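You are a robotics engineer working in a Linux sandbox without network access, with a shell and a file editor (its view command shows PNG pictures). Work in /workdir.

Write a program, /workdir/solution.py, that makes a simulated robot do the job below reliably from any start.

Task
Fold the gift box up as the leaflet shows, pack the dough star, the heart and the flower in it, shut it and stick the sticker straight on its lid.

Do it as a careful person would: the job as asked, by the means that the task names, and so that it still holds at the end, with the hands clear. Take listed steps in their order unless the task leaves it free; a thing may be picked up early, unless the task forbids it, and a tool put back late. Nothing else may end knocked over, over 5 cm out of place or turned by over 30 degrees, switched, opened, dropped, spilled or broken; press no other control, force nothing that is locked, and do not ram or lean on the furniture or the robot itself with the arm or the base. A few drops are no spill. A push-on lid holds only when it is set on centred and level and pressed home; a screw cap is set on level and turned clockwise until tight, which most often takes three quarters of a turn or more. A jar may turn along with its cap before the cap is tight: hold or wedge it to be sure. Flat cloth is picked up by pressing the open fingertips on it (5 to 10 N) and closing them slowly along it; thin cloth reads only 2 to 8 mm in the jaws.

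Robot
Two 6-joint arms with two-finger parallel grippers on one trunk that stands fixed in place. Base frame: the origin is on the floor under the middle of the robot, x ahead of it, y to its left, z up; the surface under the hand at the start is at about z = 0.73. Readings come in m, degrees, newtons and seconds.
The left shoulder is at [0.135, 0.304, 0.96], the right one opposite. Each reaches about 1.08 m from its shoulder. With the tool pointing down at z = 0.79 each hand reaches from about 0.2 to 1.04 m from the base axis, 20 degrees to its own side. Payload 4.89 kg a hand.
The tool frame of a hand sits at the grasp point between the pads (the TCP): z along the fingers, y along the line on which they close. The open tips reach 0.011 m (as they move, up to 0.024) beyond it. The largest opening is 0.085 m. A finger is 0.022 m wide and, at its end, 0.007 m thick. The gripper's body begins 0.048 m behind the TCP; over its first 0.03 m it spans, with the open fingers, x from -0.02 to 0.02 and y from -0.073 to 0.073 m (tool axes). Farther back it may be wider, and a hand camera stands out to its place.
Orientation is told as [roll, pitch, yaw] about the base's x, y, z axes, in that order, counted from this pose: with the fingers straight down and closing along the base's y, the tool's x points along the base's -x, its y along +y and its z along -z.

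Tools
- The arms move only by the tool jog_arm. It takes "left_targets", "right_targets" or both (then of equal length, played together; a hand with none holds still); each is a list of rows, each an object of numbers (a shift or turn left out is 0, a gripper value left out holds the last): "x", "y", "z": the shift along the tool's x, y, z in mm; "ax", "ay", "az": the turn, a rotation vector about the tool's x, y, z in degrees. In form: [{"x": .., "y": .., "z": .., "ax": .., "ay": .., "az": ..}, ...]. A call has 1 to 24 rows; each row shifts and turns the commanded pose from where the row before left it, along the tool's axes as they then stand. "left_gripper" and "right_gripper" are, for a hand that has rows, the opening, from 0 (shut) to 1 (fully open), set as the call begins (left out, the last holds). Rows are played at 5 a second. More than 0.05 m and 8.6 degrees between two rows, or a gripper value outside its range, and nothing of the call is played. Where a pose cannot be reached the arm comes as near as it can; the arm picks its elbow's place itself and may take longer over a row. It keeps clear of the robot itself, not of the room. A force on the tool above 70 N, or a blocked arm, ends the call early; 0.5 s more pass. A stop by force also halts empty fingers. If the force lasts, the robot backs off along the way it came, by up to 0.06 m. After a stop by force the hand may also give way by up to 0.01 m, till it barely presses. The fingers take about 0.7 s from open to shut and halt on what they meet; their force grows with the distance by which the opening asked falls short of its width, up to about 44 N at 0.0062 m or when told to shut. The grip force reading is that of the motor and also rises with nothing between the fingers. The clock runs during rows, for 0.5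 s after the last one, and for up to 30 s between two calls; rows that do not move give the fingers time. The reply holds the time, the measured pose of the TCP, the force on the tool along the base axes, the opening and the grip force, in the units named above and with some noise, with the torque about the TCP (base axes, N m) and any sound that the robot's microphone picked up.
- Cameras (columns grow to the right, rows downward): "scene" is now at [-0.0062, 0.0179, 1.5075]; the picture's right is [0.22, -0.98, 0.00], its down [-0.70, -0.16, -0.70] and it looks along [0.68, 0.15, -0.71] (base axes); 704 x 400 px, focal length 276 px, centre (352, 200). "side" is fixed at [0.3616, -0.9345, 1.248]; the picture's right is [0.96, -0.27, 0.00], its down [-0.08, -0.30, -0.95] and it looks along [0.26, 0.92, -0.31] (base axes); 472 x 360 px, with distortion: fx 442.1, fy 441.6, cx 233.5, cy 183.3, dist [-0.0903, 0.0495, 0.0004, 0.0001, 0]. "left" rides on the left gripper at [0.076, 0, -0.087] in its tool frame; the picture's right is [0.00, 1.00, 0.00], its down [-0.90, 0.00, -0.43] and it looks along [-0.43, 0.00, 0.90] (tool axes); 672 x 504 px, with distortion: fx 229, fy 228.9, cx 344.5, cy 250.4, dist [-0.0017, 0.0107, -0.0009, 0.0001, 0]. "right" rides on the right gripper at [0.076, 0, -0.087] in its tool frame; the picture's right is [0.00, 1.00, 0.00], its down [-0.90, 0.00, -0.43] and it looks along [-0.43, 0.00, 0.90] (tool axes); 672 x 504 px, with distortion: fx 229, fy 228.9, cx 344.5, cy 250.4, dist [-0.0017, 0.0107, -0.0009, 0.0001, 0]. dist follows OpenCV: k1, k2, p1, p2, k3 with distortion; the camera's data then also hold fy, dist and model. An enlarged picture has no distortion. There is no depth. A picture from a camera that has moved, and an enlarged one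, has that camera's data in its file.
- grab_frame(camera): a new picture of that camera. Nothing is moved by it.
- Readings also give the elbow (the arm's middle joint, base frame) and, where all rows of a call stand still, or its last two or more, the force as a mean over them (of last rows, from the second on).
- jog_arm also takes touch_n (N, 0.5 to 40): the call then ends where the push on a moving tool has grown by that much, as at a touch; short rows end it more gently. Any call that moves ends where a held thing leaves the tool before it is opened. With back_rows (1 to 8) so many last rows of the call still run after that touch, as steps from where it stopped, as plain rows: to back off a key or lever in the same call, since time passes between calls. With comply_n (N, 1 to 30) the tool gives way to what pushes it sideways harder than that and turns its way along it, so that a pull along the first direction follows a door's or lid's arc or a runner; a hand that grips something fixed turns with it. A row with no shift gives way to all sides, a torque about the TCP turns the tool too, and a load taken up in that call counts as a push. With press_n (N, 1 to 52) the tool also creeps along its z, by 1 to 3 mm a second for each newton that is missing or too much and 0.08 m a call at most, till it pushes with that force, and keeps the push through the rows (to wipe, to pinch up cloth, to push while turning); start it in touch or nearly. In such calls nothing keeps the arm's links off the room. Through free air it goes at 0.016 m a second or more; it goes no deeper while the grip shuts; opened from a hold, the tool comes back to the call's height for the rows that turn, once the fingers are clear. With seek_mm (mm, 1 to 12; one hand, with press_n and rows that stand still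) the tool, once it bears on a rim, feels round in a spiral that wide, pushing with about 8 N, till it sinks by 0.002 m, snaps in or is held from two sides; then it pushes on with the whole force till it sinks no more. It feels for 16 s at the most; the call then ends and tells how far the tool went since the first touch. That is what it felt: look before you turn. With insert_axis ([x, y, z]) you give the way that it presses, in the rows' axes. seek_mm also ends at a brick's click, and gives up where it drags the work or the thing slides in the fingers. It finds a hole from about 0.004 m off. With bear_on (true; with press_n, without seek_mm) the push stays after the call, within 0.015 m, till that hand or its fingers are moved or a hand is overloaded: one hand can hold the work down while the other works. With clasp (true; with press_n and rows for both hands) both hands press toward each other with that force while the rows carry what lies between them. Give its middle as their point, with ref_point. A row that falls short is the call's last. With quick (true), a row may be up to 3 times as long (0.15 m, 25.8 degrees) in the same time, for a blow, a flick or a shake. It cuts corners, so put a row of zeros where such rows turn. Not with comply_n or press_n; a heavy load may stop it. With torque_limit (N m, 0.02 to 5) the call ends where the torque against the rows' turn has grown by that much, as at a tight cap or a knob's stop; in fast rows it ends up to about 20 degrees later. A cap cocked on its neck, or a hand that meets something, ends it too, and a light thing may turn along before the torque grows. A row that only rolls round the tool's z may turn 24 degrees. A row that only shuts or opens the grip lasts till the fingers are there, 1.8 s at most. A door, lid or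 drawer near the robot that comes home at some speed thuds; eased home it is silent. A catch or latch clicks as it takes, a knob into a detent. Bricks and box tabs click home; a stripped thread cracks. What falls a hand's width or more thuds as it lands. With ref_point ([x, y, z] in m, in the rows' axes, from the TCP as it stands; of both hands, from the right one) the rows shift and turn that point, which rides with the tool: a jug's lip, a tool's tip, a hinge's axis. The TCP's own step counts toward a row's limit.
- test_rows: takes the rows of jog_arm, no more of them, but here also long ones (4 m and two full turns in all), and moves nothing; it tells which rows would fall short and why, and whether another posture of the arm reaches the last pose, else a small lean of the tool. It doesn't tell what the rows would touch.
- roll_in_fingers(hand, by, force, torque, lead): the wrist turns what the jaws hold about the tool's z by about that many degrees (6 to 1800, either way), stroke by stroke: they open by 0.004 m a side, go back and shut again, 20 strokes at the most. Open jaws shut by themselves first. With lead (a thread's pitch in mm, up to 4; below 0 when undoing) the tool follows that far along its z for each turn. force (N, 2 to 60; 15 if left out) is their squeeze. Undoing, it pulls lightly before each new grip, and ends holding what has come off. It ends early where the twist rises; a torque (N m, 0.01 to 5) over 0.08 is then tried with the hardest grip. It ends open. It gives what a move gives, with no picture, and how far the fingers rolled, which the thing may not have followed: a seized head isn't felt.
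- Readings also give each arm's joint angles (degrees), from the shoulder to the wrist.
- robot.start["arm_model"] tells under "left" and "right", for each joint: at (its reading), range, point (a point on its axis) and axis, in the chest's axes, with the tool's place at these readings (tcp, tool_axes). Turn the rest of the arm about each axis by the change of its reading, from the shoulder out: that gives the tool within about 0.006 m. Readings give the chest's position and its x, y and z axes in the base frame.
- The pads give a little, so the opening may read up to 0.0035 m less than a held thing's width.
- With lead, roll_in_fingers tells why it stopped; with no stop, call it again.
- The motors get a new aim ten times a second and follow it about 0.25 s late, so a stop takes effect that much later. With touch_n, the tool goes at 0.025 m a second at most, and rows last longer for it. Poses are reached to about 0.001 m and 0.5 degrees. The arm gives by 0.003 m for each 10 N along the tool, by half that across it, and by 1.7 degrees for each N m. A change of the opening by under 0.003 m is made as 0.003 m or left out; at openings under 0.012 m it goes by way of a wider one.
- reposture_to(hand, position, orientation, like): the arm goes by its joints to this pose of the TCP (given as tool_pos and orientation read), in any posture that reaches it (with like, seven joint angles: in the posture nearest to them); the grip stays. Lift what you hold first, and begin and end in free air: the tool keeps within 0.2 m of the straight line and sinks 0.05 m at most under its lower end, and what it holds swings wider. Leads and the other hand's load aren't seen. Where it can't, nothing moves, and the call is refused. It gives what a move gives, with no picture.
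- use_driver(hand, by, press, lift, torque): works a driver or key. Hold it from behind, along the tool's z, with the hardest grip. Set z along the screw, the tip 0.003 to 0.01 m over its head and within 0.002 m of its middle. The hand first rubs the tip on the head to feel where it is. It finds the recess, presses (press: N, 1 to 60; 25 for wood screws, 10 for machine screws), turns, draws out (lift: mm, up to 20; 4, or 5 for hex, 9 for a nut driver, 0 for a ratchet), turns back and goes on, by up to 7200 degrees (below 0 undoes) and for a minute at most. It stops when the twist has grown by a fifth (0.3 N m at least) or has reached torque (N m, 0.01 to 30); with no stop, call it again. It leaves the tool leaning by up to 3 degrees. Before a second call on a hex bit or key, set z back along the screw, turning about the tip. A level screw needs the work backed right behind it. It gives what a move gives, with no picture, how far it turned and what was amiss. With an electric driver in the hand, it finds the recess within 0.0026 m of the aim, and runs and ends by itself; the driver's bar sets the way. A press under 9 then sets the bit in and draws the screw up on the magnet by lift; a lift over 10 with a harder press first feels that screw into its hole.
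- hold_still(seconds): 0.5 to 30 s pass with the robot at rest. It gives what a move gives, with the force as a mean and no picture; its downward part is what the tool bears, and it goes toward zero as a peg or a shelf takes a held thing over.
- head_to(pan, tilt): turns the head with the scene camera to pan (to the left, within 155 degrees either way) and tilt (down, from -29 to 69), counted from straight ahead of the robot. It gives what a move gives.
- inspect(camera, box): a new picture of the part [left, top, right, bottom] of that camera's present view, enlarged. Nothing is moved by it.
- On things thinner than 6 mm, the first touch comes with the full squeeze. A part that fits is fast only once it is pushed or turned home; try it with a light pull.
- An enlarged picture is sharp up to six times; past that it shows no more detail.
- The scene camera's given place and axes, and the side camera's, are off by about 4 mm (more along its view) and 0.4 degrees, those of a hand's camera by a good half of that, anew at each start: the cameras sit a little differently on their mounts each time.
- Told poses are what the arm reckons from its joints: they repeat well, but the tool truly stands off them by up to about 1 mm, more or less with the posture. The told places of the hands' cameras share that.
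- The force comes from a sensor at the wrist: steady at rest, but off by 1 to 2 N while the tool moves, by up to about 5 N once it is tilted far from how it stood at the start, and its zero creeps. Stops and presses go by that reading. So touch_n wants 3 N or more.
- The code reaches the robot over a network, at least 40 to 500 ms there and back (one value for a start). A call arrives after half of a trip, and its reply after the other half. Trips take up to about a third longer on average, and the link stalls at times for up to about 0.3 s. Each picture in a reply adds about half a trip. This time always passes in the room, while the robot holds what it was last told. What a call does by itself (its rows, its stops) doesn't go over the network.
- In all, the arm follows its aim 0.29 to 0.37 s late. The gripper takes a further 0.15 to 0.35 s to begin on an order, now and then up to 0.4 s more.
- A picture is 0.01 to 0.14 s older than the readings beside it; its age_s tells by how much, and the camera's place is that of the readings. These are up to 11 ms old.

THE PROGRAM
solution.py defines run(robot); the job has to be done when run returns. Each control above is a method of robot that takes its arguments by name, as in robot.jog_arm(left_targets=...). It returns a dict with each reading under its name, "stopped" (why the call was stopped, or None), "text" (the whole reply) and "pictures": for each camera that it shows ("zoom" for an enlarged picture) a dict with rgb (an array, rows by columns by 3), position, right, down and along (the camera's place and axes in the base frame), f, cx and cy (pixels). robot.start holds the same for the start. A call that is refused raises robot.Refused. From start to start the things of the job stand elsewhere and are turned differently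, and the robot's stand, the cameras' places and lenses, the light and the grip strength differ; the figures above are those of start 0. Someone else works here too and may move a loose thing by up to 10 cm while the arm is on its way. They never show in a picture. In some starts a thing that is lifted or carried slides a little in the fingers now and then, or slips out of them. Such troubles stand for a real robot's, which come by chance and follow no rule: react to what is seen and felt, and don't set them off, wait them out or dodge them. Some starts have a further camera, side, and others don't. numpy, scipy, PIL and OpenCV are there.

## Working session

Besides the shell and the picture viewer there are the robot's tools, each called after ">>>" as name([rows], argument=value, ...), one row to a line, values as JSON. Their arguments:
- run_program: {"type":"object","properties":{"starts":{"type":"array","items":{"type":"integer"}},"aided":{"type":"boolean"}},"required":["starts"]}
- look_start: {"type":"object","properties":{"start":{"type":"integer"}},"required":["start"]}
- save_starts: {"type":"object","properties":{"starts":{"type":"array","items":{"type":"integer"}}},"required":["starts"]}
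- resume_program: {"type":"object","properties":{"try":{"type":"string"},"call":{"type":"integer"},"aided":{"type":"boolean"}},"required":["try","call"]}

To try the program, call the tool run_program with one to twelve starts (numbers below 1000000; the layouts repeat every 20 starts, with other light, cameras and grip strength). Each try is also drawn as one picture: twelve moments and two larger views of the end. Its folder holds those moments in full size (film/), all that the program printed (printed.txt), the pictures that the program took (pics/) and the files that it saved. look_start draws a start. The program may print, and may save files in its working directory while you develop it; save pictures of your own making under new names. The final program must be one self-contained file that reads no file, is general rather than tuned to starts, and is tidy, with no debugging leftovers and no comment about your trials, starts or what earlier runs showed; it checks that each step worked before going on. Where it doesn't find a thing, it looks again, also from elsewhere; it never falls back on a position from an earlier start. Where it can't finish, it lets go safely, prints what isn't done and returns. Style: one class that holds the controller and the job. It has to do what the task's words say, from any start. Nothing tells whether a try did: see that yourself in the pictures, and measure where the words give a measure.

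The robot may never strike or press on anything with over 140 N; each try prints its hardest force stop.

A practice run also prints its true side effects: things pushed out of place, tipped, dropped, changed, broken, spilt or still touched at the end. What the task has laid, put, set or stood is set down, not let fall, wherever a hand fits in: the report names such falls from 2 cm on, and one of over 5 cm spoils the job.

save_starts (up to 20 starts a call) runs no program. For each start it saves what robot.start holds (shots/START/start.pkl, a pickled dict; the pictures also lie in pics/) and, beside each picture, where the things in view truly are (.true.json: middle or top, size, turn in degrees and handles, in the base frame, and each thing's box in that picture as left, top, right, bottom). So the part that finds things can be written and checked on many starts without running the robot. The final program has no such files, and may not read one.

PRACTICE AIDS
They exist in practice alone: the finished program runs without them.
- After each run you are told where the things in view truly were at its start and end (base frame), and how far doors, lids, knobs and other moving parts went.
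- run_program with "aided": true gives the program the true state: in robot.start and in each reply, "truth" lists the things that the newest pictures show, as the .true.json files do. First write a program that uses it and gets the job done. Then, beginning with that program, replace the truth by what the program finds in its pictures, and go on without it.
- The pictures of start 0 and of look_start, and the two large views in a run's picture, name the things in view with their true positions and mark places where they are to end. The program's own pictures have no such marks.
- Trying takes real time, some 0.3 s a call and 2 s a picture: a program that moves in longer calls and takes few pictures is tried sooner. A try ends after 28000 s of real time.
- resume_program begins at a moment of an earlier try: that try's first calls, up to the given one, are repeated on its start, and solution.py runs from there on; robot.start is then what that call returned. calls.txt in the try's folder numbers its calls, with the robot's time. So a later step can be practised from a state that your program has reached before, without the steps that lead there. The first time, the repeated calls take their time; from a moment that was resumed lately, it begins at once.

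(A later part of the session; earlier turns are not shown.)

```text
truly, at the start (base frame, m): gift box middle [0.632, -0.092, 0.731], turned 54.0 degrees; dough star middle [0.821, 0.26, 0.739], turned 106.0 degrees; gift box inside top [0.628, -0.09, 0.733], turned 54.0 degrees; heart middle [0.667, 0.266, 0.739], turned -159.0 degrees; flower middle [0.598, 0.192, 0.739], turned 103.0 degrees; sticker middle [0.622, -0.387, 0.805], turned -59.0 degrees; gift box left inner wall middle [0.526, -0.235, 0.731], turned to 0.0 degrees (shut 90.0, open 0.0); gift box left wall top middle [0.544, -0.21, 0.731], turned to 0.0 degrees (shut 90.0, open 0.0); dough bead middle [0.66, 0.435, 0.748], turned 90.0 degrees; gift box left outer wall middle [0.563, -0.185, 0.731], turned to -0.0 degrees (shut 90.0, open 0.0); sticker feeder middle [0.673, -0.356, 0.767], turned -59.0 degrees; gift box left front ear middle [0.633, -0.229, 0.731], turned to -0.0 degrees (shut 90.0, open 0.0); tail knob middle [0.76, 0.435, 0.747], turned -90.0 degrees; gift box left back ear middle [0.5, -0.131, 0.731], turned to 0.0 degrees (shut 90.0, open 0.0); leg piece middle [0.579, 0.449, 0.735], turned 25.0 degrees; gift box front wall middle [0.699, -0.142, 0.731], turned to 0.0 degrees (shut 90.0, open 0.0)
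truly, at the end (base frame, m): gift box middle [0.536, -0.043, 0.731], turned -92.0 degrees; dough star middle [0.563, 0.005, 0.742], turned 68.0 degrees; gift box inside top [0.54, -0.043, 0.733], turned -92.0 degrees; heart middle [0.517, -0.036, 0.742], turned -94.0 degrees; flower middle [0.562, -0.065, 0.742], turned 117.0 degrees; sticker middle [0.537, -0.065, 0.786], turned -93.0 degrees; dough bead middle [0.58, 0.55, 0.748], turned 90.0 degrees; dough bead middle [0.57, 0.64, 0.748], turned 90.0 degrees; black round brick middle [0.568, -0.539, 0.742], turned 90.0 degrees; yellow two-by-three brick middle [0.579, -0.597, 0.742], turned 90.0 degrees; black round brick middle [0.567, -0.487, 0.742], turned -92.0 degrees; white two-by-two brick middle [0.643, -0.591, 0.742], turned 90.0 degrees; yellow two-by-four brick middle [0.643, -0.515, 0.742], turned -92.0 degrees; leg piece middle [0.579, 0.449, 0.735], turned 25.0 degrees; leg piece middle [0.579, 0.742, 0.735], turned -20.0 degrees; dough bead middle [0.66, 0.435, 0.748], turned 90.0 degrees
truly, parts that move: gift box left inner wall turns from 90 (shut) to 0 (open) degrees: 0 at the start, 0 to 109.6 on the way, 96 at the end; gift box left wall top turns from 90 (shut) to 0 (open) degrees: 0 at the start, 0 to 98.9 on the way, 83.2 at the end; gift box left outer wall turns from 90 (shut) to 0 (open) degrees: -0 at the start, -0 to 90.5 on the way, 89.5 at the end; gift box left front ear turns from 90 (shut) to 0 (open) degrees: -0 at the start, -8.8 to 164.1 on the way, 89.5 at the end; gift box left back ear turns from 90 (shut) to 0 (open) degrees: 0 at the start, -37.4 to 162 on the way, 89.5 at the end; gift box front wall turns from 90 (shut) to 0 (open) degrees: 0 at the start, 0 to 139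 on the way, 89.5 at the end; gift box right lid wing turns from 90 (shut) to 0 (open) degrees: 0 at the start, 0 to 160.2 on the way, 88.9 at the end; gift box lid turns from 90 (shut) to 0 (open) degrees: -0 at the start, -3.3 to 91.5 on the way, 91.5 at the end
Letting go to look again: a hand was stopped (stopped in row 3 (left hand): the force on the tool passed its limit at 70 N (the readings are from after the stop); the commanded pose is now the measured one).
Letting go to look again: a hand was stopped (stopped in row 3 (left hand): the force on the tool passed its limit at 70 N (the readings are from after the stop); the commanded pose is now the measured one).
Letting go to look again: a hand was stopped (stopped in row 6 (left hand): the force on the tool passed its limit at 70 N (the readings are from after the stop); the commanded pose is now the measured one).
The box is folded, packed, shut and labelled.

start 42: the program ran to its end; ended at 826 s after 355 calls; force stops 0; side effects: none; picture: runs/073_start42/film.png
truly, at the start (base frame, m): gift box middle [0.819, 0.128, 0.731], turned 118.0 degrees; dough star middle [0.622, 0.478, 0.739], turned -169.0 degrees; gift box inside top [0.816, 0.126, 0.733], turned 118.0 degrees; heart middle [0.855, 0.464, 0.739], turned 146.0 degrees; flower middle [0.675, 0.385, 0.739], turned -168.0 degrees; sticker middle [0.822, -0.215, 0.805], turned -61.0 degrees; gift box tuck flap middle [0.603, 0.012, 0.731], turned to -0.0 degrees (shut 90.0, open 0.0); gift box lid middle [0.673, 0.049, 0.731], turned to -0.0 degrees (shut 90.0, open 0.0); gift box left lid wing middle [0.718, -0.037, 0.731], turned to 0.0 degrees (shut 90.0, open 0.0); gift box right lid wing middle [0.626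, 0.134, 0.731], turned to 0.0 degrees (shut 90.0, open 0.0); gift box right inner wall middle [0.735, 0.284, 0.731], turned to 0.0 degrees (shut 90.0, open 0.0); gift box right wall top middle [0.75, 0.258, 0.731], turned to 0.0 degrees (shut 90.0, open 0.0); gift box right back ear middle [0.694, 0.186, 0.731], turned to 0.0 degrees (shut 90.0, open 0.0); gift box back wall middle [0.745, 0.088, 0.731], turned to -0.0 degrees (shut 90.0, open 0.0); gift box right outer wall middle [0.764, 0.23, 0.731], turned to -0.0 degrees (shut 90.0, open 0.0); gift box left back ear middle [0.798, -0.007, 0.731], turned to 0.0 degrees (shut 90.0, open 0.0)
truly, at the end (base frame, m): gift box middle [0.642, 0.104, 0.731], turned -90.0 degrees; dough star middle [0.666, 0.151, 0.742], turned 133.0 degrees; gift box inside top [0.646, 0.104, 0.733], turned -90.0 degrees; heart middle [0.625, 0.111, 0.742], turned 86.0 degrees; flower middle [0.664, 0.085, 0.742], turned 180.0 degrees; sticker middle [0.64, 0.085, 0.786], turned -89.0 degrees; leg piece middle [0.679, 0.599, 0.735], turned 25.0 degrees; dough bead middle [0.68, 0.7, 0.748], turned 90.0 degrees; yellow two-by-three brick middle [0.679, -0.447, 0.742], turned 90.0 degrees; black round brick middle [0.668, -0.389, 0.742], turned 90.0 degrees; dough bead middle [0.76, 0.585, 0.748], turned 90.0 degrees; dough bead middle [0.67, 0.79, 0.748], turned 90.0 degrees; white two-by-two brick middle [0.743, -0.441, 0.742], turned 90.0 degrees; black round brick middle [0.667, -0.337, 0.742], turned -92.0 degrees
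truly, parts that move: gift box tuck flap turns from 90 (shut) to 0 (open) degrees: -0 at the start, -0 to 123.5 on the way, 88 at the end; gift box lid turns from 90 (shut) to 0 (open) degrees: -0 at the start, -3.8 to 91.5 on the way, 91.5 at the end; gift box left lid wing turns from 90 (shut) to 0 (open) degrees: 0 at the start, 0 to 158.3 on the way, 88.9 at the end; gift box right lid wing turns from 90 (shut) to 0 (open) degrees: 0 at the start, 0 to 161.3 on the way, 89.2 at the end; gift box right inner wall turns from 90 (shut) to 0 (open) degrees: 0 at the start, 0 to 107.3 on the way, 96.8 at the end; gift box right wall top turns from 90 (shut) to 0 (open) degrees: 0 at the start, 0 to 99.1 on the way, 82.4 at the end; gift box right back ear turns from 90 (shut) to 0 (open) degrees: 0 at the start, -27.8 to 158.5 on the way, 89.5 at the end; gift box back wall turns from 90 (shut) to 0 (open) degrees: -0 at the start, -0 to 148.1 on the way, 90.9 at the end
The box is folded, packed, shut and labelled.

start 43: the program ran to its end; ended at 685 s after 334 calls; force stops 0; side effects: none; picture: runs/073_start43/film.png
truly, at the start (base frame, m): gift box middle [0.649, 0.024, 0.731], turned -80.0 degrees; dough star middle [0.665, 0.351, 0.739], turned -47.0 degrees; gift box inside top [0.653, 0.024, 0.733], turned -80.0 degrees; heart middle [0.76, 0.276, 0.739], turned -90.0 degrees; flower middle [0.918, 0.359, 0.739], turned -170.0 degrees; sticker middle [0.847, -0.273, 0.805], turned -109.0 degrees; gift box right front ear middle [0.585, -0.098, 0.731], turned to -0.0 degrees (shut 90.0, open 0.0); gift box left inner wall middle [0.619, 0.199, 0.731], turned to 0.0 degrees (shut 90.0, open 0.0); dough bead middle [0.71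, 0.485, 0.748], turned 90.0 degrees; gift box right inner wall middle [0.678, -0.151, 0.731], turned to 0.0 degrees (shut 90.0, open 0.0); gift box right wall top middle [0.673, -0.121, 0.731], turned to 0.0 degrees (shut 90.0, open 0.0); gift box left wall top middle [0.624, 0.169, 0.731], turned to 0.0 degrees (shut 90.0, open 0.0); leg piece middle [0.629, 0.499, 0.735], turned 25.0 degrees; gift box right outer wall middle [0.668, -0.091, 0.731], turned to -0.0 degrees (shut 90.0, open 0.0); gift box left outer wall middle [0.629, 0.138, 0.731], turned to -0.0 degrees (shut 90.0, open 0.0); gift box left back ear middle [0.712, 0.146, 0.731], turned to 0.0 degrees (shut 90.0, open 0.0)
truly, at the end (base frame, m): gift box middle [0.593, 0.031, 0.731], turned -94.0 degrees; dough star middle [0.626, 0.078, 0.742], turned -79.0 degrees; gift box inside top [0.597, 0.031, 0.733], turned -94.0 degrees; heart middle [0.573, 0.04, 0.742], turned -94.0 degrees; flower middle [0.616, 0.01, 0.742], turned 177.0 degrees; sticker middle [0.593, 0.012, 0.786], turned -93.0 degrees; dough bead middle [0.63, 0.6, 0.748], turned 90.0 degrees; yellow two-by-three brick middle [0.629, -0.547, 0.742], turned 90.0 degrees; black round brick middle [0.618, -0.489, 0.742], turned 90.0 degrees; dough bead middle [0.62, 0.69, 0.748], turned 90.0 degrees; leg piece middle [0.629, 0.499, 0.735], turned 25.0 degrees; black round brick middle [0.617, -0.437, 0.742], turned -92.0 degrees; white two-by-two brick middle [0.693, -0.541, 0.742], turned 90.0 degrees; dough bead middle [0.71, 0.485, 0.748], turned 90.0 degrees; yellow two-by-four brick middle [0.693, -0.465, 0.742], turned -92.0 degrees; leg piece middle [0.629, 0.792, 0.735], turned -20.0 degrees
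truly, parts that move: gift box right front ear turns from 90 (shut) to 0 (open) degrees: -0 at the start, -5.8 to 163.7 on the way, 89.5 at the end; gift box left inner wall turns from 90 (shut) to 0 (open) degrees: 0 at the start, 0 to 109.9 on the way, 96.2 at the end; gift box right inner wall turns from 90 (shut) to 0 (open) degrees: 0 at the start, 0 to 108.3 on the way, 95.8 at the end; gift box right wall top turns from 90 (shut) to 0 (open) degrees: 0 at the start, -0.2 to 98.8 on the way, 83.4 at the end; gift box left wall top turns from 90 (shut) to 0 (open) degrees: 0 at the start, -0.1 to 98.1 on the way, 83 at the end; gift box right outer wall turns from 90 (shut) to 0 (open) degrees: -0 at the start, -0.2 to 90.5 on the way, 89.5 at the end; gift box left outer wall turns from 90 (shut) to 0 (open) degrees: -0 at the start, -0 to 90.5 on the way, 89.5 at the end; gift box left back ear turns from 90 (shut) to 0 (open) degrees: 0 at the start, -27.8 to 162.6 on the way, 89.5 at the end
The box is folded, packed, shut and labelled.

start 47: the program ran to its end; ended at 731 s after 333 calls; force stops 0; side effects: none; picture: runs/073_start47/film.png
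truly, at the start (base frame, m): gift box middle [0.681, 0.041, 0.731], turned -98.0 degrees; dough star middle [0.819, 0.344, 0.739], turned -135.0 degrees; gift box inside top [0.685, 0.04, 0.733], turned -98.0 degrees; heart middle [0.912, 0.335, 0.739], turned 67.0 degrees; flower middle [0.868, 0.193, 0.739], turned 107.0 degrees; sticker middle [0.702, -0.306, 0.805], turned -99.0 degrees; leg piece middle [0.679, 0.499, 0.735], turned 25.0 degrees; gift box right front ear middle [0.584, -0.056, 0.731], turned to -0.0 degrees (shut 90.0, open 0.0); dough bead middle [0.76, 0.485, 0.748], turned 90.0 degrees; gift box right wall top middle [0.66, -0.105, 0.731], turned to 0.0 degrees (shut 90.0, open 0.0); gift box right inner wall middle [0.656, -0.135, 0.731], turned to 0.0 degrees (shut 90.0, open 0.0); gift box right outer wall middle [0.665, -0.074, 0.731], turned to -0.0 degrees (shut 90.0, open 0.0); gift box front wall middle [0.598, 0.053, 0.731], turned to 0.0 degrees (shut 90.0, open 0.0); dough bead middle [0.68, 0.6, 0.748], turned 90.0 degrees; gift box left inner wall middle [0.707, 0.216, 0.731], turned to 0.0 degrees (shut 90.0, open 0.0); gift box right back ear middle [0.747, -0.08, 0.731], turned to 0.0 degrees (shut 90.0, open 0.0)
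truly, at the end (base frame, m): gift box middle [0.635, 0.025, 0.731], turned -94.0 degrees; dough star middle [0.667, 0.069, 0.742], turned -146.0 degrees; gift box inside top [0.639, 0.025, 0.733], turned -94.0 degrees; heart middle [0.618, 0.034, 0.742], turned 91.0 degrees; flower middle [0.657, 0.002, 0.742], turned 116.0 degrees; sticker middle [0.636, 0.005, 0.786], turned -94.0 degrees; dough bead middle [0.68, 0.6, 0.748], turned 90.0 degrees; yellow two-by-three brick middle [0.679, -0.547, 0.742], turned 90.0 degrees; dough bead middle [0.67, 0.69, 0.748], turned 90.0 degrees; black round brick middle [0.668, -0.489, 0.742], turned 90.0 degrees; leg piece middle [0.679, 0.499, 0.735], turned 25.0 degrees; black round brick middle [0.667, -0.437, 0.742], turned -92.0 degrees; white two-by-two brick middle [0.743, -0.541, 0.742], turned 90.0 degrees; dough bead middle [0.76, 0.485, 0.748], turned 90.0 degrees; yellow two-by-four brick middle [0.743, -0.465, 0.742], turned -92.0 degrees; leg piece middle [0.679, 0.792, 0.735], turned -20.0 degrees
truly, parts that move: gift box right front ear turns from 90 (shut) to 0 (open) degrees: -0 at the start, -11 to 160.4 on the way, 89.5 at the end; gift box right wall top turns from 90 (shut) to 0 (open) degrees: 0 at the start, -0.2 to 99 on the way, 80.7 at the end; gift box right inner wall turns from 90 (shut) to 0 (open) degrees: 0 at the start, 0 to 102.5 on the way, 98.4 at the end; gift box right outer wall turns from 90 (shut) to 0 (open) degrees: -0 at the start, -0.2 to 90.5 on the way, 89.6 at the end; gift box front wall turns from 90 (shut) to 0 (open) degrees: 0 at the start, 0 to 140 on the way, 89.4 at the end; gift box left inner wall turns from 90 (shut) to 0 (open) degrees: 0 at the start, 0 to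 110.6 on the way, 97.3 at the end; gift box right back ear turns from 90 (shut) to 0 (open) degrees: 0 at the start, -27.8 to 162.2 on the way, 89.5 at the end; gift box left wall top turns from 90 (shut) to 0 (open) degrees: 0 at the start, -0.1 to 92.2 on the way, 81.9 at the end
The box is folded, packed, shut and labelled.

start 49: the program ran to its end; ended at 725 s after 325 calls; force stops 0; side effects: none; picture: runs/073_start49/film.png
truly, at the start (base frame, m): gift box middle [0.541, 0.111, 0.731], turned -95.0 degrees; dough star middle [0.575, 0.398, 0.739], turned 99.0 degrees; gift box inside top [0.545, 0.111, 0.733], turned -95.0 degrees; heart middle [0.864, 0.377, 0.739], turned -70.0 degrees; flower middle [0.674, 0.341, 0.739], turned 119.0 degrees; sticker middle [0.706, -0.189, 0.805], turned -124.0 degrees; gift box right inner wall middle [0.525, -0.066, 0.731], turned to 0.0 degrees (shut 90.0, open 0.0); gift box right back ear middle [0.613, -0.006, 0.731], turned to 0.0 degrees (shut 90.0, open 0.0); gift box right wall top middle [0.528, -0.035, 0.731], turned to 0.0 degrees (shut 90.0, open 0.0); gift box right outer wall middle [0.531, -0.005, 0.731], turned to -0.0 degrees (shut 90.0, open 0.0); sticker feeder middle [0.756, -0.222, 0.767], turned -124.0 degrees; gift box right lid wing middle [0.699, 0.0, 0.731], turned to 0.0 degrees (shut 90.0, open 0.0); gift box right front ear middle [0.449, 0.009, 0.731], turned to -0.0 degrees (shut 90.0, open 0.0); gift box back wall middle [0.625, 0.104, 0.731], turned to -0.0 degrees (shut 90.0, open 0.0); gift box lid middle [0.707, 0.096, 0.731], turned to -0.0 degrees (shut 90.0, open 0.0); leg piece middle [0.579, 0.549, 0.735], turned 25.0 degrees
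truly, at the end (base frame, m): gift box middle [0.53, 0.099, 0.731], turned -92.0 degrees; dough star middle [0.556, 0.148, 0.742], turned 66.0 degrees; gift box inside top [0.534, 0.098, 0.733], turned -92.0 degrees; heart middle [0.509, 0.105, 0.742], turned -90.0 degrees; flower middle [0.554, 0.079, 0.742], turned 119.0 degrees; sticker middle [0.527, 0.081, 0.786], turned -92.0 degrees; dough bead middle [0.58, 0.65, 0.748], turned 90.0 degrees; leg piece middle [0.579, 0.549, 0.735], turned 25.0 degrees; yellow two-by-three brick middle [0.579, -0.497, 0.742], turned 90.0 degrees; black round brick middle [0.568, -0.439, 0.742], turned 90.0 degrees; dough bead middle [0.57, 0.74, 0.748], turned 90.0 degrees; dough bead middle [0.66, 0.535, 0.748], turned 90.0 degrees; white two-by-two brick middle [0.643, -0.491, 0.742], turned 90.0 degrees; black round brick middle [0.567, -0.387, 0.742], turned -92.0 degrees; yellow two-by-four brick middle [0.643, -0.415, 0.742], turned -92.0 degrees; green base plate middle [0.697, -0.68, 0.735], turned 90.0 degrees
truly, parts that move: gift box right inner wall turns from 90 (shut) to 0 (open) degrees: 0 at the start, 0 to 111.4 on the way, 95.5 at the end; gift box right back ear turns from 90 (shut) to 0 (open) degrees: 0 at the start, -35.4 to 160.6 on the way, 89.5 at the end; gift box right wall top turns from 90 (shut) to 0 (open) degrees: 0 at the start, -0.2 to 99.2 on the way, 83.7 at the end; gift box right outer wall turns from 90 (shut) to 0 (open) degrees: -0 at the start, -0.2 to 90.5 on the way, 89.5 at the end; gift box right lid wing turns from 90 (shut) to 0 (open) degrees: 0 at the start, 0 to 158.6 on the way, 88.9 at the end; gift box right front ear turns from 90 (shut) to 0 (open) degrees: -0 at the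 start, -2.6 to 162.7 on the way, 89.5 at the end; gift box back wall turns from 90 (shut) to 0 (open) degrees: -0 at the start, -0 to 149.8 on the way, 90.9 at the end; gift box lid turns from 90 (shut) to 0 (open) degrees: -0 at the start, -3.6 to 91.5 on the way, 91.5 at the end
The box is folded, packed, shut and labelled.

start 53: the program ran to its end; ended at 698 s after 332 calls; force stops 0; side effects: none; picture: runs/073_start53/film.png
truly, at the start (base frame, m): gift box middle [0.565, -0.098, 0.731], turned -106.0 degrees; dough star middle [0.662, 0.181, 0.739], turned -171.0 degrees; gift box inside top [0.569, -0.1, 0.733], turned -106.0 degrees; heart middle [0.55, 0.273, 0.739], turned -91.0 degrees; flower middle [0.553, 0.192, 0.739], turned -111.0 degrees; sticker middle [0.635, -0.337, 0.805], turned -91.0 degrees; sticker feeder middle [0.695, -0.338, 0.767], turned -91.0 degrees; gift box right back ear middle [0.614, -0.227, 0.731], turned to 0.0 degrees (shut 90.0, open 0.0); gift box right lid wing middle [0.699, -0.239, 0.731], turned to 0.0 degrees (shut 90.0, open 0.0); gift box right inner wall middle [0.516, -0.269, 0.731], turned to 0.0 degrees (shut 90.0, open 0.0); gift box right wall top middle [0.524, -0.239, 0.731], turned to 0.0 degrees (shut 90.0, open 0.0); gift box right outer wall middle [0.533, -0.21, 0.731], turned to -0.0 degrees (shut 90.0, open 0.0); gift box lid middle [0.725, -0.145, 0.731], turned to -0.0 degrees (shut 90.0, open 0.0); gift box back wall middle [0.646, -0.122, 0.731], turned to -0.0 degrees (shut 90.0, open 0.0); yellow two-by-two brick middle [0.655, -0.546, 0.742], turned 94.0 degrees; black round brick middle [0.517, -0.536, 0.742], turned -92.0 degrees
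truly, at the end (base frame, m): gift box middle [0.483, -0.097, 0.731], turned -92.0 degrees; dough star middle [0.511, -0.051, 0.742], turned 139.0 degrees; gift box inside top [0.487, -0.097, 0.733], turned -92.0 degrees; heart middle [0.462, -0.091, 0.742], turned -89.0 degrees; flower middle [0.504, -0.12, 0.742], turned -127.0 degrees; sticker middle [0.475, -0.117, 0.786], turned -90.0 degrees; dough bead middle [0.52, 0.59, 0.748], turned 90.0 degrees; black round brick middle [0.518, -0.589, 0.742], turned 90.0 degrees; black round brick middle [0.517, -0.536, 0.742], turned -92.0 degrees; dough bead middle [0.53, 0.5, 0.748], turned 90.0 degrees; yellow two-by-three brick middle [0.529, -0.647, 0.742], turned 90.0 degrees; yellow two-by-four brick middle [0.593, -0.565, 0.742], turned -92.0 degrees; white two-by-two brick middle [0.593, -0.64, 0.742], turned 90.0 degrees; leg piece middle [0.529, 0.692, 0.735], turned -20.0 degrees; red two-by-three brick middle [0.654, -0.615, 0.742], turned 90.0 degrees; yellow two-by-two brick middle [0.655, -0.546, 0.742], turned 94.0 degrees
truly, parts that move: gift box right back ear turns from 90 (shut) to 0 (open) degrees: 0 at the start, -42.2 to 162.2 on the way, 89.5 at the end; gift box right lid wing turns from 90 (shut) to 0 (open) degrees: 0 at the start, 0 to 158.6 on the way, 88.9 at the end; gift box right inner wall turns from 90 (shut) to 0 (open) degrees: 0 at the start, 0 to 110.2 on the way, 97.2 at the end; gift box right wall top turns from 90 (shut) to 0 (open) degrees: 0 at the start, -0.3 to 98.9 on the way, 82 at the end; gift box right outer wall turns from 90 (shut) to 0 (open) degrees: -0 at the start, -0.2 to 90.5 on the way, 89.5 at the end; gift box lid turns from 90 (shut) to 0 (open) degrees: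 -0 at the start, -3.6 to 91.5 on the way, 91.5 at the end; gift box back wall turns from 90 (shut) to 0 (open) degrees: -0 at the start, -0 to 151.5 on the way, 90.9 at the end; gift box left outer wall turns from 90 (shut) to 0 (open) degrees: -0 at the start, -0 to 90.5 on the way, 89.5 at the end
The box is folded, packed, shut and labelled.
```

```bash
cd /workdir; cmp solution.py my/final_v1.py && echo same; wc solution.py; ls runs | tail -15; ls runs/073_start51; grep -n -i "force\|stop" runs/073_start51/calls.txt | head -20
```

```text
same
 1404  8864 76573 solution.py
070_start33
071_start33
072_start33
073_start34
073_start35
073_start36
073_start39
073_start42
073_start43
073_start47
073_start49
073_start51
073_start52
073_start53
073_start58
calls.txt
film
film.png
pics
printed.txt
solution.py
```

```bash
cd /workdir; cat my/p4.py
```

```text
    # ------------------------------------------------------------------ bringing the blank to the table's edge

    @staticmethod
    def placed(points, places):
        """Points of the blank at places (x and y of its middle, and its turn) in the edge's frame."""
        x, y = (np.asarray(points)[:, :2] - BLANK_MIDDLE[:2]).T
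        cos, sin = cos_sin(places[..., 2:])
        return np.stack([places[..., :1] + cos * x - sin * y, places[..., 1:2] + sin * x + cos * y], axis=-1)

    def blank_place(self):
        return vector(*into(self.edge, outof(self.frame, BLANK_MIDDLE))[:2], wrapped(self.box['yaw'] - heading(self.edge[1])))

    def work_place(self):
        """The place along the edge that leaves the blank and the hands the most room."""
        now = self.blank_place()[0]
        places = np.array([(x, EDGE_GAP + BLANK_MIDDLE[1], 0) for x in now + np.arange(-300, 301, 5) if abs(x) < 200])
        costs = (self.crowding(BLANK + FINGER_ROOM, self.low_things, places)
                 + 8 * self.crowding(HAND_ROOM, self.tall_things, places)
                 + np.abs(places[:, 0] - now) / 300 + np.maximum(np.abs(places[:, 0]) - 100, 0) / 150)
        return places[costs.argmin()]

    def route(self, goal):
        """Places on the way to the goal, bent round the other things and keeping the blank well on the table.

        Also tells whether the way is tight.
        """
        start = self.blank_place()
        share = np.linspace(0, 1, 21)[:, None]
        bulge = np.minimum(1, 4 * np.minimum(share, 1 - share))
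        turns = (0, 360 * np.sign(start[2])) if abs(start[2]) > 110 else (0,)
        shifts = np.arange(-100, 101, 20)
        routes = np.array([start + share * (goal + (0, 0, turn) - start) + bulge * (x, y, 0)
                           for turn in turns for x in shifts for y in shifts])
        near = self.low_things[np.linalg.norm(self.low_things - goal[:2], axis=1) < 420]
        crowding = (self.crowding(BLANK, np.vstack([near, (0, 600)]), routes)
                    + 8 * self.crowding(BLANK, self.tall_things, routes, 55))
        costs = crowding + np.maximum(85 - routes[..., 1], 0) / 10 + np.maximum(routes[..., 1] - 180, 0) / 40
        lengths = np.linalg.norm(np.diff(routes, axis=1) * (1, 1, 2), axis=2).sum(axis=1)
        best = (costs.sum(axis=1) + lengths / 40).argmin()
        return routes[best], crowding[best].max() > 0.5

    def press_tracks(self, stroke):
        """The best two spots of the blank to drag it by, as the tracks that they follow; None if no pair will do.

        The fingertips creep over the card and must not get to its cuts; nor may they flatten a crease that is bent.
        """
        def distances(points):
            return np.linalg.norm(tracks[:, :, None] - points, axis=-1).min(axis=(1, 2))

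        tracks = self.placed(PRESS_SPOTS, stroke).swapaxes(0, 1)
        room = distances(self.tall_things)
        to_cuts = np.minimum(*(distances(self.placed(CUTS, stroke - creep * (stroke - stroke[0]))) for creep in (0.2, 0.45)))
        costs = (6 * np.maximum(105 - room, 0) + 12 * np.maximum(24 - to_cuts, 0)
                 + 400 * self.rocks() * (PRESS_SPOTS[:, 1] > HALF_DEPTH))
        usable = (tracks[..., 1].min(axis=1) > 25) & (room > 82)
        within = {hand: [k for k in np.flatnonzero(usable) if np.linalg.norm(
            outof(self.edge, flat(tracks[k]))[:, :2] - ARM_BASE[hand], axis=1).max() < ARM_REACH] for hand in HANDS}
        best, pair = -np.inf, None
        for left, right in product(within['left'], within['right']):
            span = tracks[right] - tracks[left]
            width, slant = np.linalg.norm(span[0]), np.degrees(np.abs(np.arctan2(span[:, 1], span[:, 0]))).max()
            off_middle = np.linalg.norm((PRESS_SPOTS[left] + PRESS_SPOTS[right]) / 2 - BLANK_MIDDLE)
            score = min(width, 300) - off_middle - slant - costs[left] - costs[right]
            if width > 180 and slant < 55 and score > best:
                best, pair = score, {'left': tracks[left], 'right': tracks[right]}
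        return pair

    def drag(self, attempt):
        """Slide the blank along the first part of its route under the fingertips of both hands."""
        route, tight = self.route(self.work_place())
        route = route[0] + 1.25 * (route - route[0])       # the card lags behind the fingertips
        for most in (60, 32, 20)[int(tight):]:
            tracks = self.press_tracks(route[np.abs(route[:, 2] - route[0, 2]) <= most])
            if tracks:
                break
        else:
            raise RuntimeError('the blank lies where the hands cannot drag it')
        span = tracks['right'] - tracks['left']
        slants = np.degrees(np.arctan2(span[:, 1], span[:, 0]))
        paths = {hand: [compose(self.edge, (vector(*point, 0), turned('z', slant) @ tool(SIDE[hand] * 10)))
                        for point, slant in zip(tracks[hand], slants)] for hand in HANDS}
        self.move({hand: [raised(path[0], 130), raised(path[0], 25)] for hand, path in paths.items()})
        self.go('left', raised(paths['left'][0], -15), touch_n=4)
        self.aim = {hand: self.pose(hand) for hand in HANDS}
        felt = outof(self.pose('left'), FINGERTIP)[:, 2].min() - CARD
        rise = felt - self.edge[0][2]
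        self.move({hand: [raised(path[0], rise)] for hand, path in paths.items()}, step=7, wait=1)
        far = sum(np.linalg.norm(track[-1] - track[0]) for track in tracks.values())
        every = 1 if far > 200 else 2 if far > 80 else 5
        self.move({hand: [raised(pose, rise) for pose in path[::-every][::-1]] for hand, path in paths.items()},
                  step=15, wait=1)
        if abs(rise) > 1.5:
            self.box['z'] = felt

    def is_placed(self):
        self.survey()
        return (np.abs(self.blank_place() - self.work_place()) < (8, 5, 2.5)).all()

    def place_blank(self):
        if not self.is_placed():
            self.until(self.is_placed, self.drag, 16)

    def keep_at_edge(self):
        """Bring the blank back to the table's edge if it has been moved."""
        place, rotation = relative(self.edge, self.frame)
        if abs(place[1] - EDGE_GAP) > 10 or abs(heading(rotation)) > 6:
            self.place_blank()

    def calibrate(self):
        """Correct the head camera's pose by two opposite views of the blank from the left hand's camera."""
        self.grab('right')      # while it has a wide view of the table, to learn its colours
        for _ in range(3):
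            before = self.frame
            seen = []
            for turn in (-90, 90):
                self.go('left', self.at(*BLANK_MIDDLE[:2], 270, tool()) if turn > 0 else self.aim['left'],
                        self.at(*BLANK_MIDDLE[:2], 270, turned('z', turn) @ tool()), wait=2)
                self.grab('left')
                seen.append(self.fit_box(self.zoom_on_box('left'), self.box, {'x': 20, 'y': 20, 'z': 5, 'yaw': 3}))
            self.go('left', self.beside('left'))
            view = self.look_at_box()
            if min(quality for _, quality in seen) > 0.4 and np.linalg.norm(self.frame[0] - before[0]) < 2:
                break
        else:
            raise RuntimeError('the hand camera does not show the blank where the head camera does')
        apparent, _ = self.fit_box(view, self.box, {'x': 10, 'y': 10, 'z': 6, 'yaw': 2, 'pitch': 0.3, 'roll': 0.3})
        self.box['yaw'] += np.mean([wrapped(box['yaw'] - self.box['yaw']) for box, _ in seen]) * 0.75
        middle = np.mean([outof(self.frame_of(box), BLANK_MIDDLE) for box, _ in seen], axis=0)
        self.box['x'], self.box['y'], _ = middle - self.frame[1] @ BLANK_MIDDLE
        place, rotation = self.frame_of(apparent)
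        correction = compose(self.frame, (-place @ rotation, rotation.T))
        self.scene_correction = compose(correction, self.scene_correction)
        self.find_edge(self.view('scene', self.frames['scene']))
```

```bash
cd /workdir; head -60 runs/073_start51/calls.txt | cut -c1-260; cat runs/073_start51/printed.txt | head -30; ls runs/073_start51/film
```

```text
1 4.4 s jog_arm
2 4.7 s grab_frame
3 5.4 s inspect
4 10.0 s jog_arm
5 12.1 s jog_arm
6 14.1 s jog_arm
7 17.0 s jog_arm
8 21.4 s jog_arm
9 21.7 s grab_frame
10 22.4 s inspect
11 27.1 s jog_arm
12 29.2 s jog_arm
13 31.2 s jog_arm
14 35.0 s jog_arm
15 39.2 s jog_arm
16 39.5 s grab_frame
17 40.2 s inspect
18 44.6 s jog_arm
19 46.7 s jog_arm
20 48.6 s jog_arm
21 53.0 s jog_arm
22 57.1 s jog_arm
23 57.5 s grab_frame
24 58.1 s inspect
25 62.4 s jog_arm
26 64.5 s jog_arm
27 66.5 s jog_arm
28 69.0 s jog_arm
29 73.1 s jog_arm
30 73.4 s grab_frame
31 74.2 s inspect
32 78.6 s jog_arm
33 80.6 s jog_arm
34 82.6 s jog_arm
35 85.9 s jog_arm
36 90.0 s jog_arm
37 90.3 s grab_frame
38 91.0 s inspect
39 91.8 s grab_frame
40 96.0 s jog_arm
41 96.3 s grab_frame
42 96.8 s inspect
43 102.9 s jog_arm
44 104.3 s jog_arm
45 104.6 s grab_frame
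46 105.1 s inspect
47 108.8 s jog_arm
48 109.1 s inspect
49 114.5 s jog_arm
50 117.1 s jog_arm
51 119.6 s jog_arm
52 122.4 s jog_arm
53 123.9 s jog_arm
54 126.4 s jog_arm
55 126.7 s inspect
56 130.3 s jog_arm
57 133.0 s jog_arm
58 134.6 s jog_arm
59 137.9 s jog_arm
60 141.7 s jog_arm
Letting go to look again: a hand was stopped (stopped in row 5 (left hand): the force on the tool passed its limit at 70 N (the readings are from after the stop); the commanded pose is now the measured one).
Letting go to look again: a hand was stopped (stopped in row 5 (left hand): the force on the tool passed its limit at 70 N (the readings are from after the stop); the commanded pose is now the measured one).
Letting go to look again: a hand was stopped (stopped in row 5 (left hand): the force on the tool passed its limit at 70 N (the readings are from after the stop); the commanded pose is now the measured one).
The box is folded, packed, shut and labelled.
00_0s.png
01_35s.png
02_73s.png
03_103s.png
04_147s.png
05_222s.png
06_352s.png
07_492s.png
08_630s.png
09_692s.png
10_807s.png
11_930s.png
```

View /workdir/runs/073_start51/film.png

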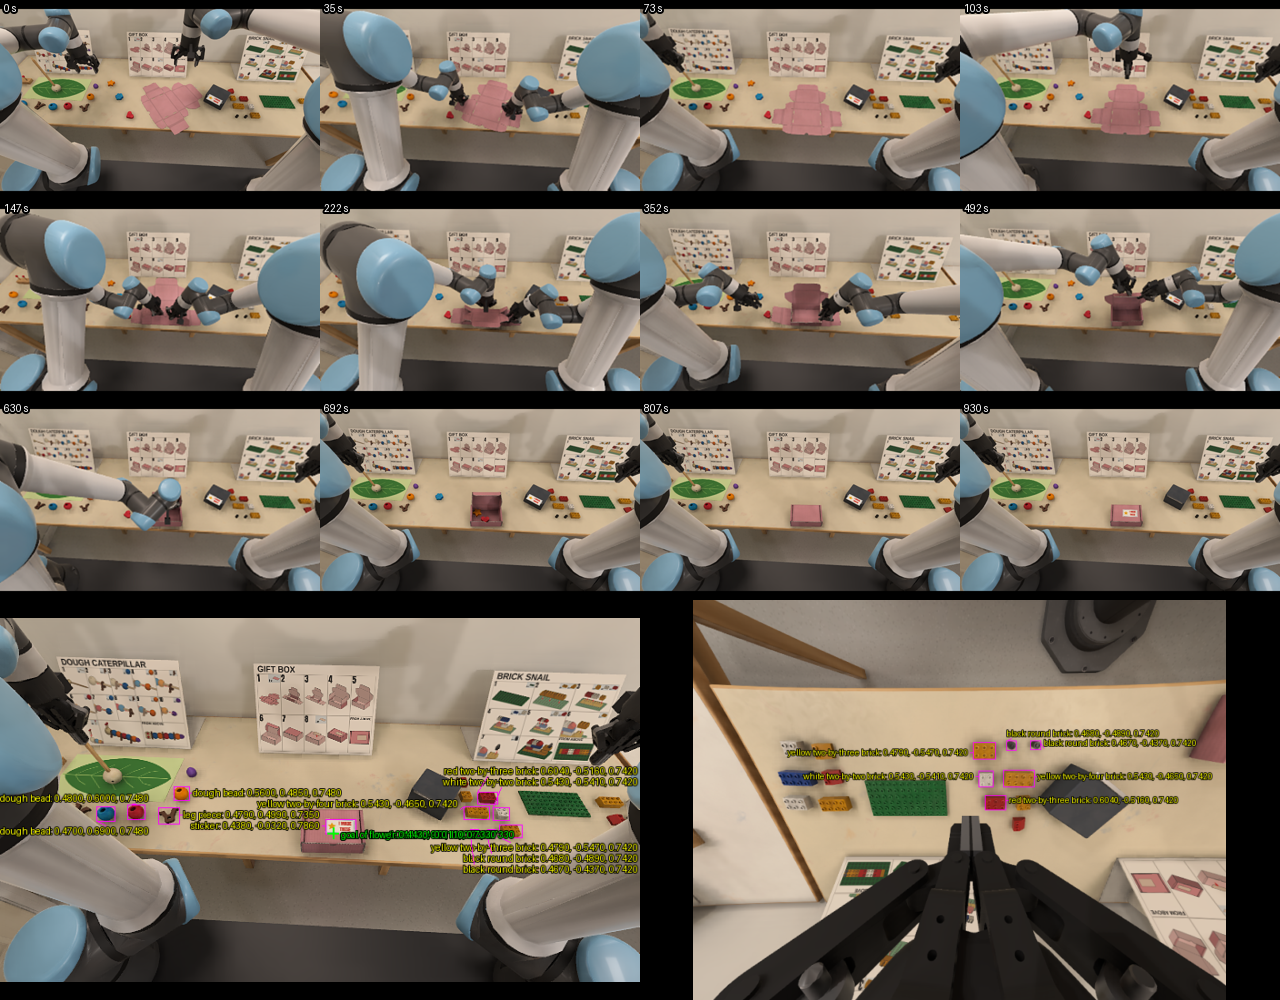

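```bash
cd /workdir; grep -n "def " solution.py | cut -c1-130 | head -150; sed -n '/def until/,/^$/p' solution.py; sed -n '/def let_go/,/^$/p' solution.py
```

```text
89:def vector(*values):
93:def cos_sin(degrees):
97:def turned(axis, degrees):
103:def wrapped(degrees):
107:def heading(rotation):
111:def outof(frame, points):
116:def into(frame, points):
120:def compose(frame, pose):
124:def relative(frame, pose):
128:def flat(outline, z=0.0):
132:def unit(direction):
136:def tool(right=0.0, back=0.0, closing=(-1, 0, 0)):
143:def crosswise(hand, outward, back=0.0):
148:def raised(pose, height):
152:def backed(pose, distance):
156:def twist(start, end):
160:def between(start, end, share):
164:def row_between(start, end):
169:def square(size):
173:def layers(outline, height):
181:    def __init__(self, robot):
197:    def call(self, control, **arguments):
203:    def pose(self, hand):
208:    def lifting_force(self, hand):
211:    def opening(self, hand):
215:    def frame(self):
218:    def at(self, x, y, z, rotation):
221:    def touching(self, point, normal, rotation, gap=CARD / 2):
226:    def tracks(self, paths, step):
238:    def move(self, paths, openings=None, step=45, wait=0, **options):
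261:    def go(self, hand, *poses, opening=None, **options):
264:    def grip(self, hand, opening):
267:    def bear_down(self, hand, force):
273:    def arrive(self, hand, *poses, **options):
278:    def lift_off(self, hand):
281:    def reachable(self, hand, *poses):
286:    def beside(self, hand):
290:    def stand_aside(self):
297:    def let_go(self):
308:    def view(self, camera, picture):
315:    def grab(self, camera):
321:    def learn_table_colour(self, view):
330:    def zoom(self, camera, points, margin):
341:    def views(self):
351:    def project(view, points):
362:    def sample(self, view, image, points):
365:    def plan_view(self, view, image, frame, reach, cell):
371:    def tints(self, view):
377:    def card_and_table(self, view):
384:    def darkness(self, view):
389:    def covered(self, view, corners):
394:    def robot_mask(self, view):
406:    def match(self, view, likeness, frame, faces, turns, reach, cell):
430:    def search(self, name, likeness_in, faces, turns, closer_look, least):
454:    def frame_of(box):
459:    def panel_poses(box, frame):
471:    def box_faces(self, box, frame):
474:    def zoom_on_box(self, camera):
477:    def draw_box(self, view, box):
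498:    def fit_box(self, view, box, spreads, scans=None):
519:            def soft(image):
539:    def rocks(self):
543:    def find_box(self, view, frame, turns, reach):
554:    def search_box(self, frame, turns, reach):
568:    def look_at_box(self, creases=()):
595:    def table_top(self):
598:    def survey(self):
605:    def find_edge(self, view):
623:    def map_obstacles(self, view):
639:    def crowding(zone, things, places, margin=35):
653:    def placed(points, places):
659:    def blank_place(self):
662:    def work_place(self):
671:    def route(self, goal):
691:    def press_tracks(self, stroke):
696:        def distances(points):
717:    def drag(self, attempt):
744:    def is_placed(self):
748:    def place_blank(self):
752:    def keep_at_edge(self):
758:    def calibrate(self):
786:    def folded(self, creases):
792:    def start_back_crease(self, attempt):
794:        def under_edge(angle, **options):
810:    def wedge(self, crease, length, angle, depth=30, push=0, lean=20):
816:    def fold_front(self, attempt):
818:        def under_edge(angle, **options):
821:        def on_wall(angle):
841:    def behind_lid(self, angle, reach, radius=183, lean=45):
847:    def swing_back_wall(self):
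859:    def leave_back_wall(self):
865:    def raise_back(self, attempt):
869:    def fold_back(self, attempt):
871:        def on_wall(angle):
890:    def hold_box(self, hand, offset=30):
903:    def release_box(self):
911:    def fold_ears(self, hand, attempt):
916:            def on_ear(angle):
930:    def start_side_crease(self, hand, attempt):
941:    def straighten_back(self, attempt):
943:        def behind_lid(angle):
954:    def fold_side(self, hand, attempt):
956:        def finger(reach, z, lean=0):
959:        def under_flap(angle, gap=0):
965:        def inner_finger(reach, z):
968:        def on_lining(angle):
996:    def fold_tuck(self, attempt):
998:        def on_flap(angle):
1019:    def fold_wing(self, hand, attempt):
1023:        def on_wing(angle):
1038:    def likeness(self, view, name):
1040:        def shares(red, blue):
1048:    def match_shape(self, view, name, near, reach):
1054:    def find_shape(self, name):
1059:    def look_inside(self):
1069:    def free_spot(self, name, turn):
1087:    def grasp(place, lean):
1092:    def grip_place(name, pose, turn):
1095:    def carry_path(self, hand, grasp, lean):
1102:    def choose_grip(self, hand, name, pose):
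1124:    def squeeze(self, hand):
1127:    def pick_up(self, hand, name, pose, turn, lean):
1145:    def set_down(self, hand, name, spot, lean):
1147:        def over(x, y, height):
1157:    def make_room(self, name):
1159:        def finger(x, z):
1170:    def pack(self, name, attempt):
1184:    def is_packed(self, name):
1194:    def swing_lid(self):
1196:        def astride(angle, y=0, z=0):
1218:    def shut(self, attempt):
1229:    def is_shut(self):
1241:    def match_sticker(self, view, near, reach, turn):
1251:    def find_sticker(self):
1252:        def on_feeder(view, feeder):
1257:    def peel_sticker(self):
1259:        def near_edge(y, z):
1280:    def lay_sticker(self, hold):
1282:        def sticker(y, z, x=0):
1286:        def holding(y, z, x=0):
1289:        def pin(x, z):
1312:    def press_sticker(self, sticker):
1314:        def finger(x, y, z):
1325:    def sticker_on_lid(self):
1330:    def stick(self, attempt):
1340:    def is_stuck(self):
1349:    def until(self, done, action, attempts=4):
1361:    def steps(self):
1363:        def fold(action, creases, *hand):
1389:    def run(self):
    def until(self, done, action, attempts=4):
        """Carry out an action and check its result, again if need be. The action is told the number of the attempt."""
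        for attempt in range(attempts):
            try:
                action(attempt)
            except (RuntimeError, self.robot.Refused) as trouble:
                print(f'Letting go to look again: {trouble}.')
                self.let_go()
            if done():
                return
        raise RuntimeError(f'{attempts} attempts did not do it')

    def let_go(self):
        """Open both hands where they are, draw them back along the fingers and take them aside."""
        self.holder = None
        self.aim = {hand: self.pose(hand) for hand in HANDS}
        self.move({hand: [self.aim[hand]] for hand in HANDS},
                  {hand: min(self.opening(hand) + 15, FULL_OPENING) for hand in HANDS}, wait=4)
        self.move({hand: [backed(self.aim[hand], 90)] for hand in HANDS}, step=15)
        self.stand_aside()
```

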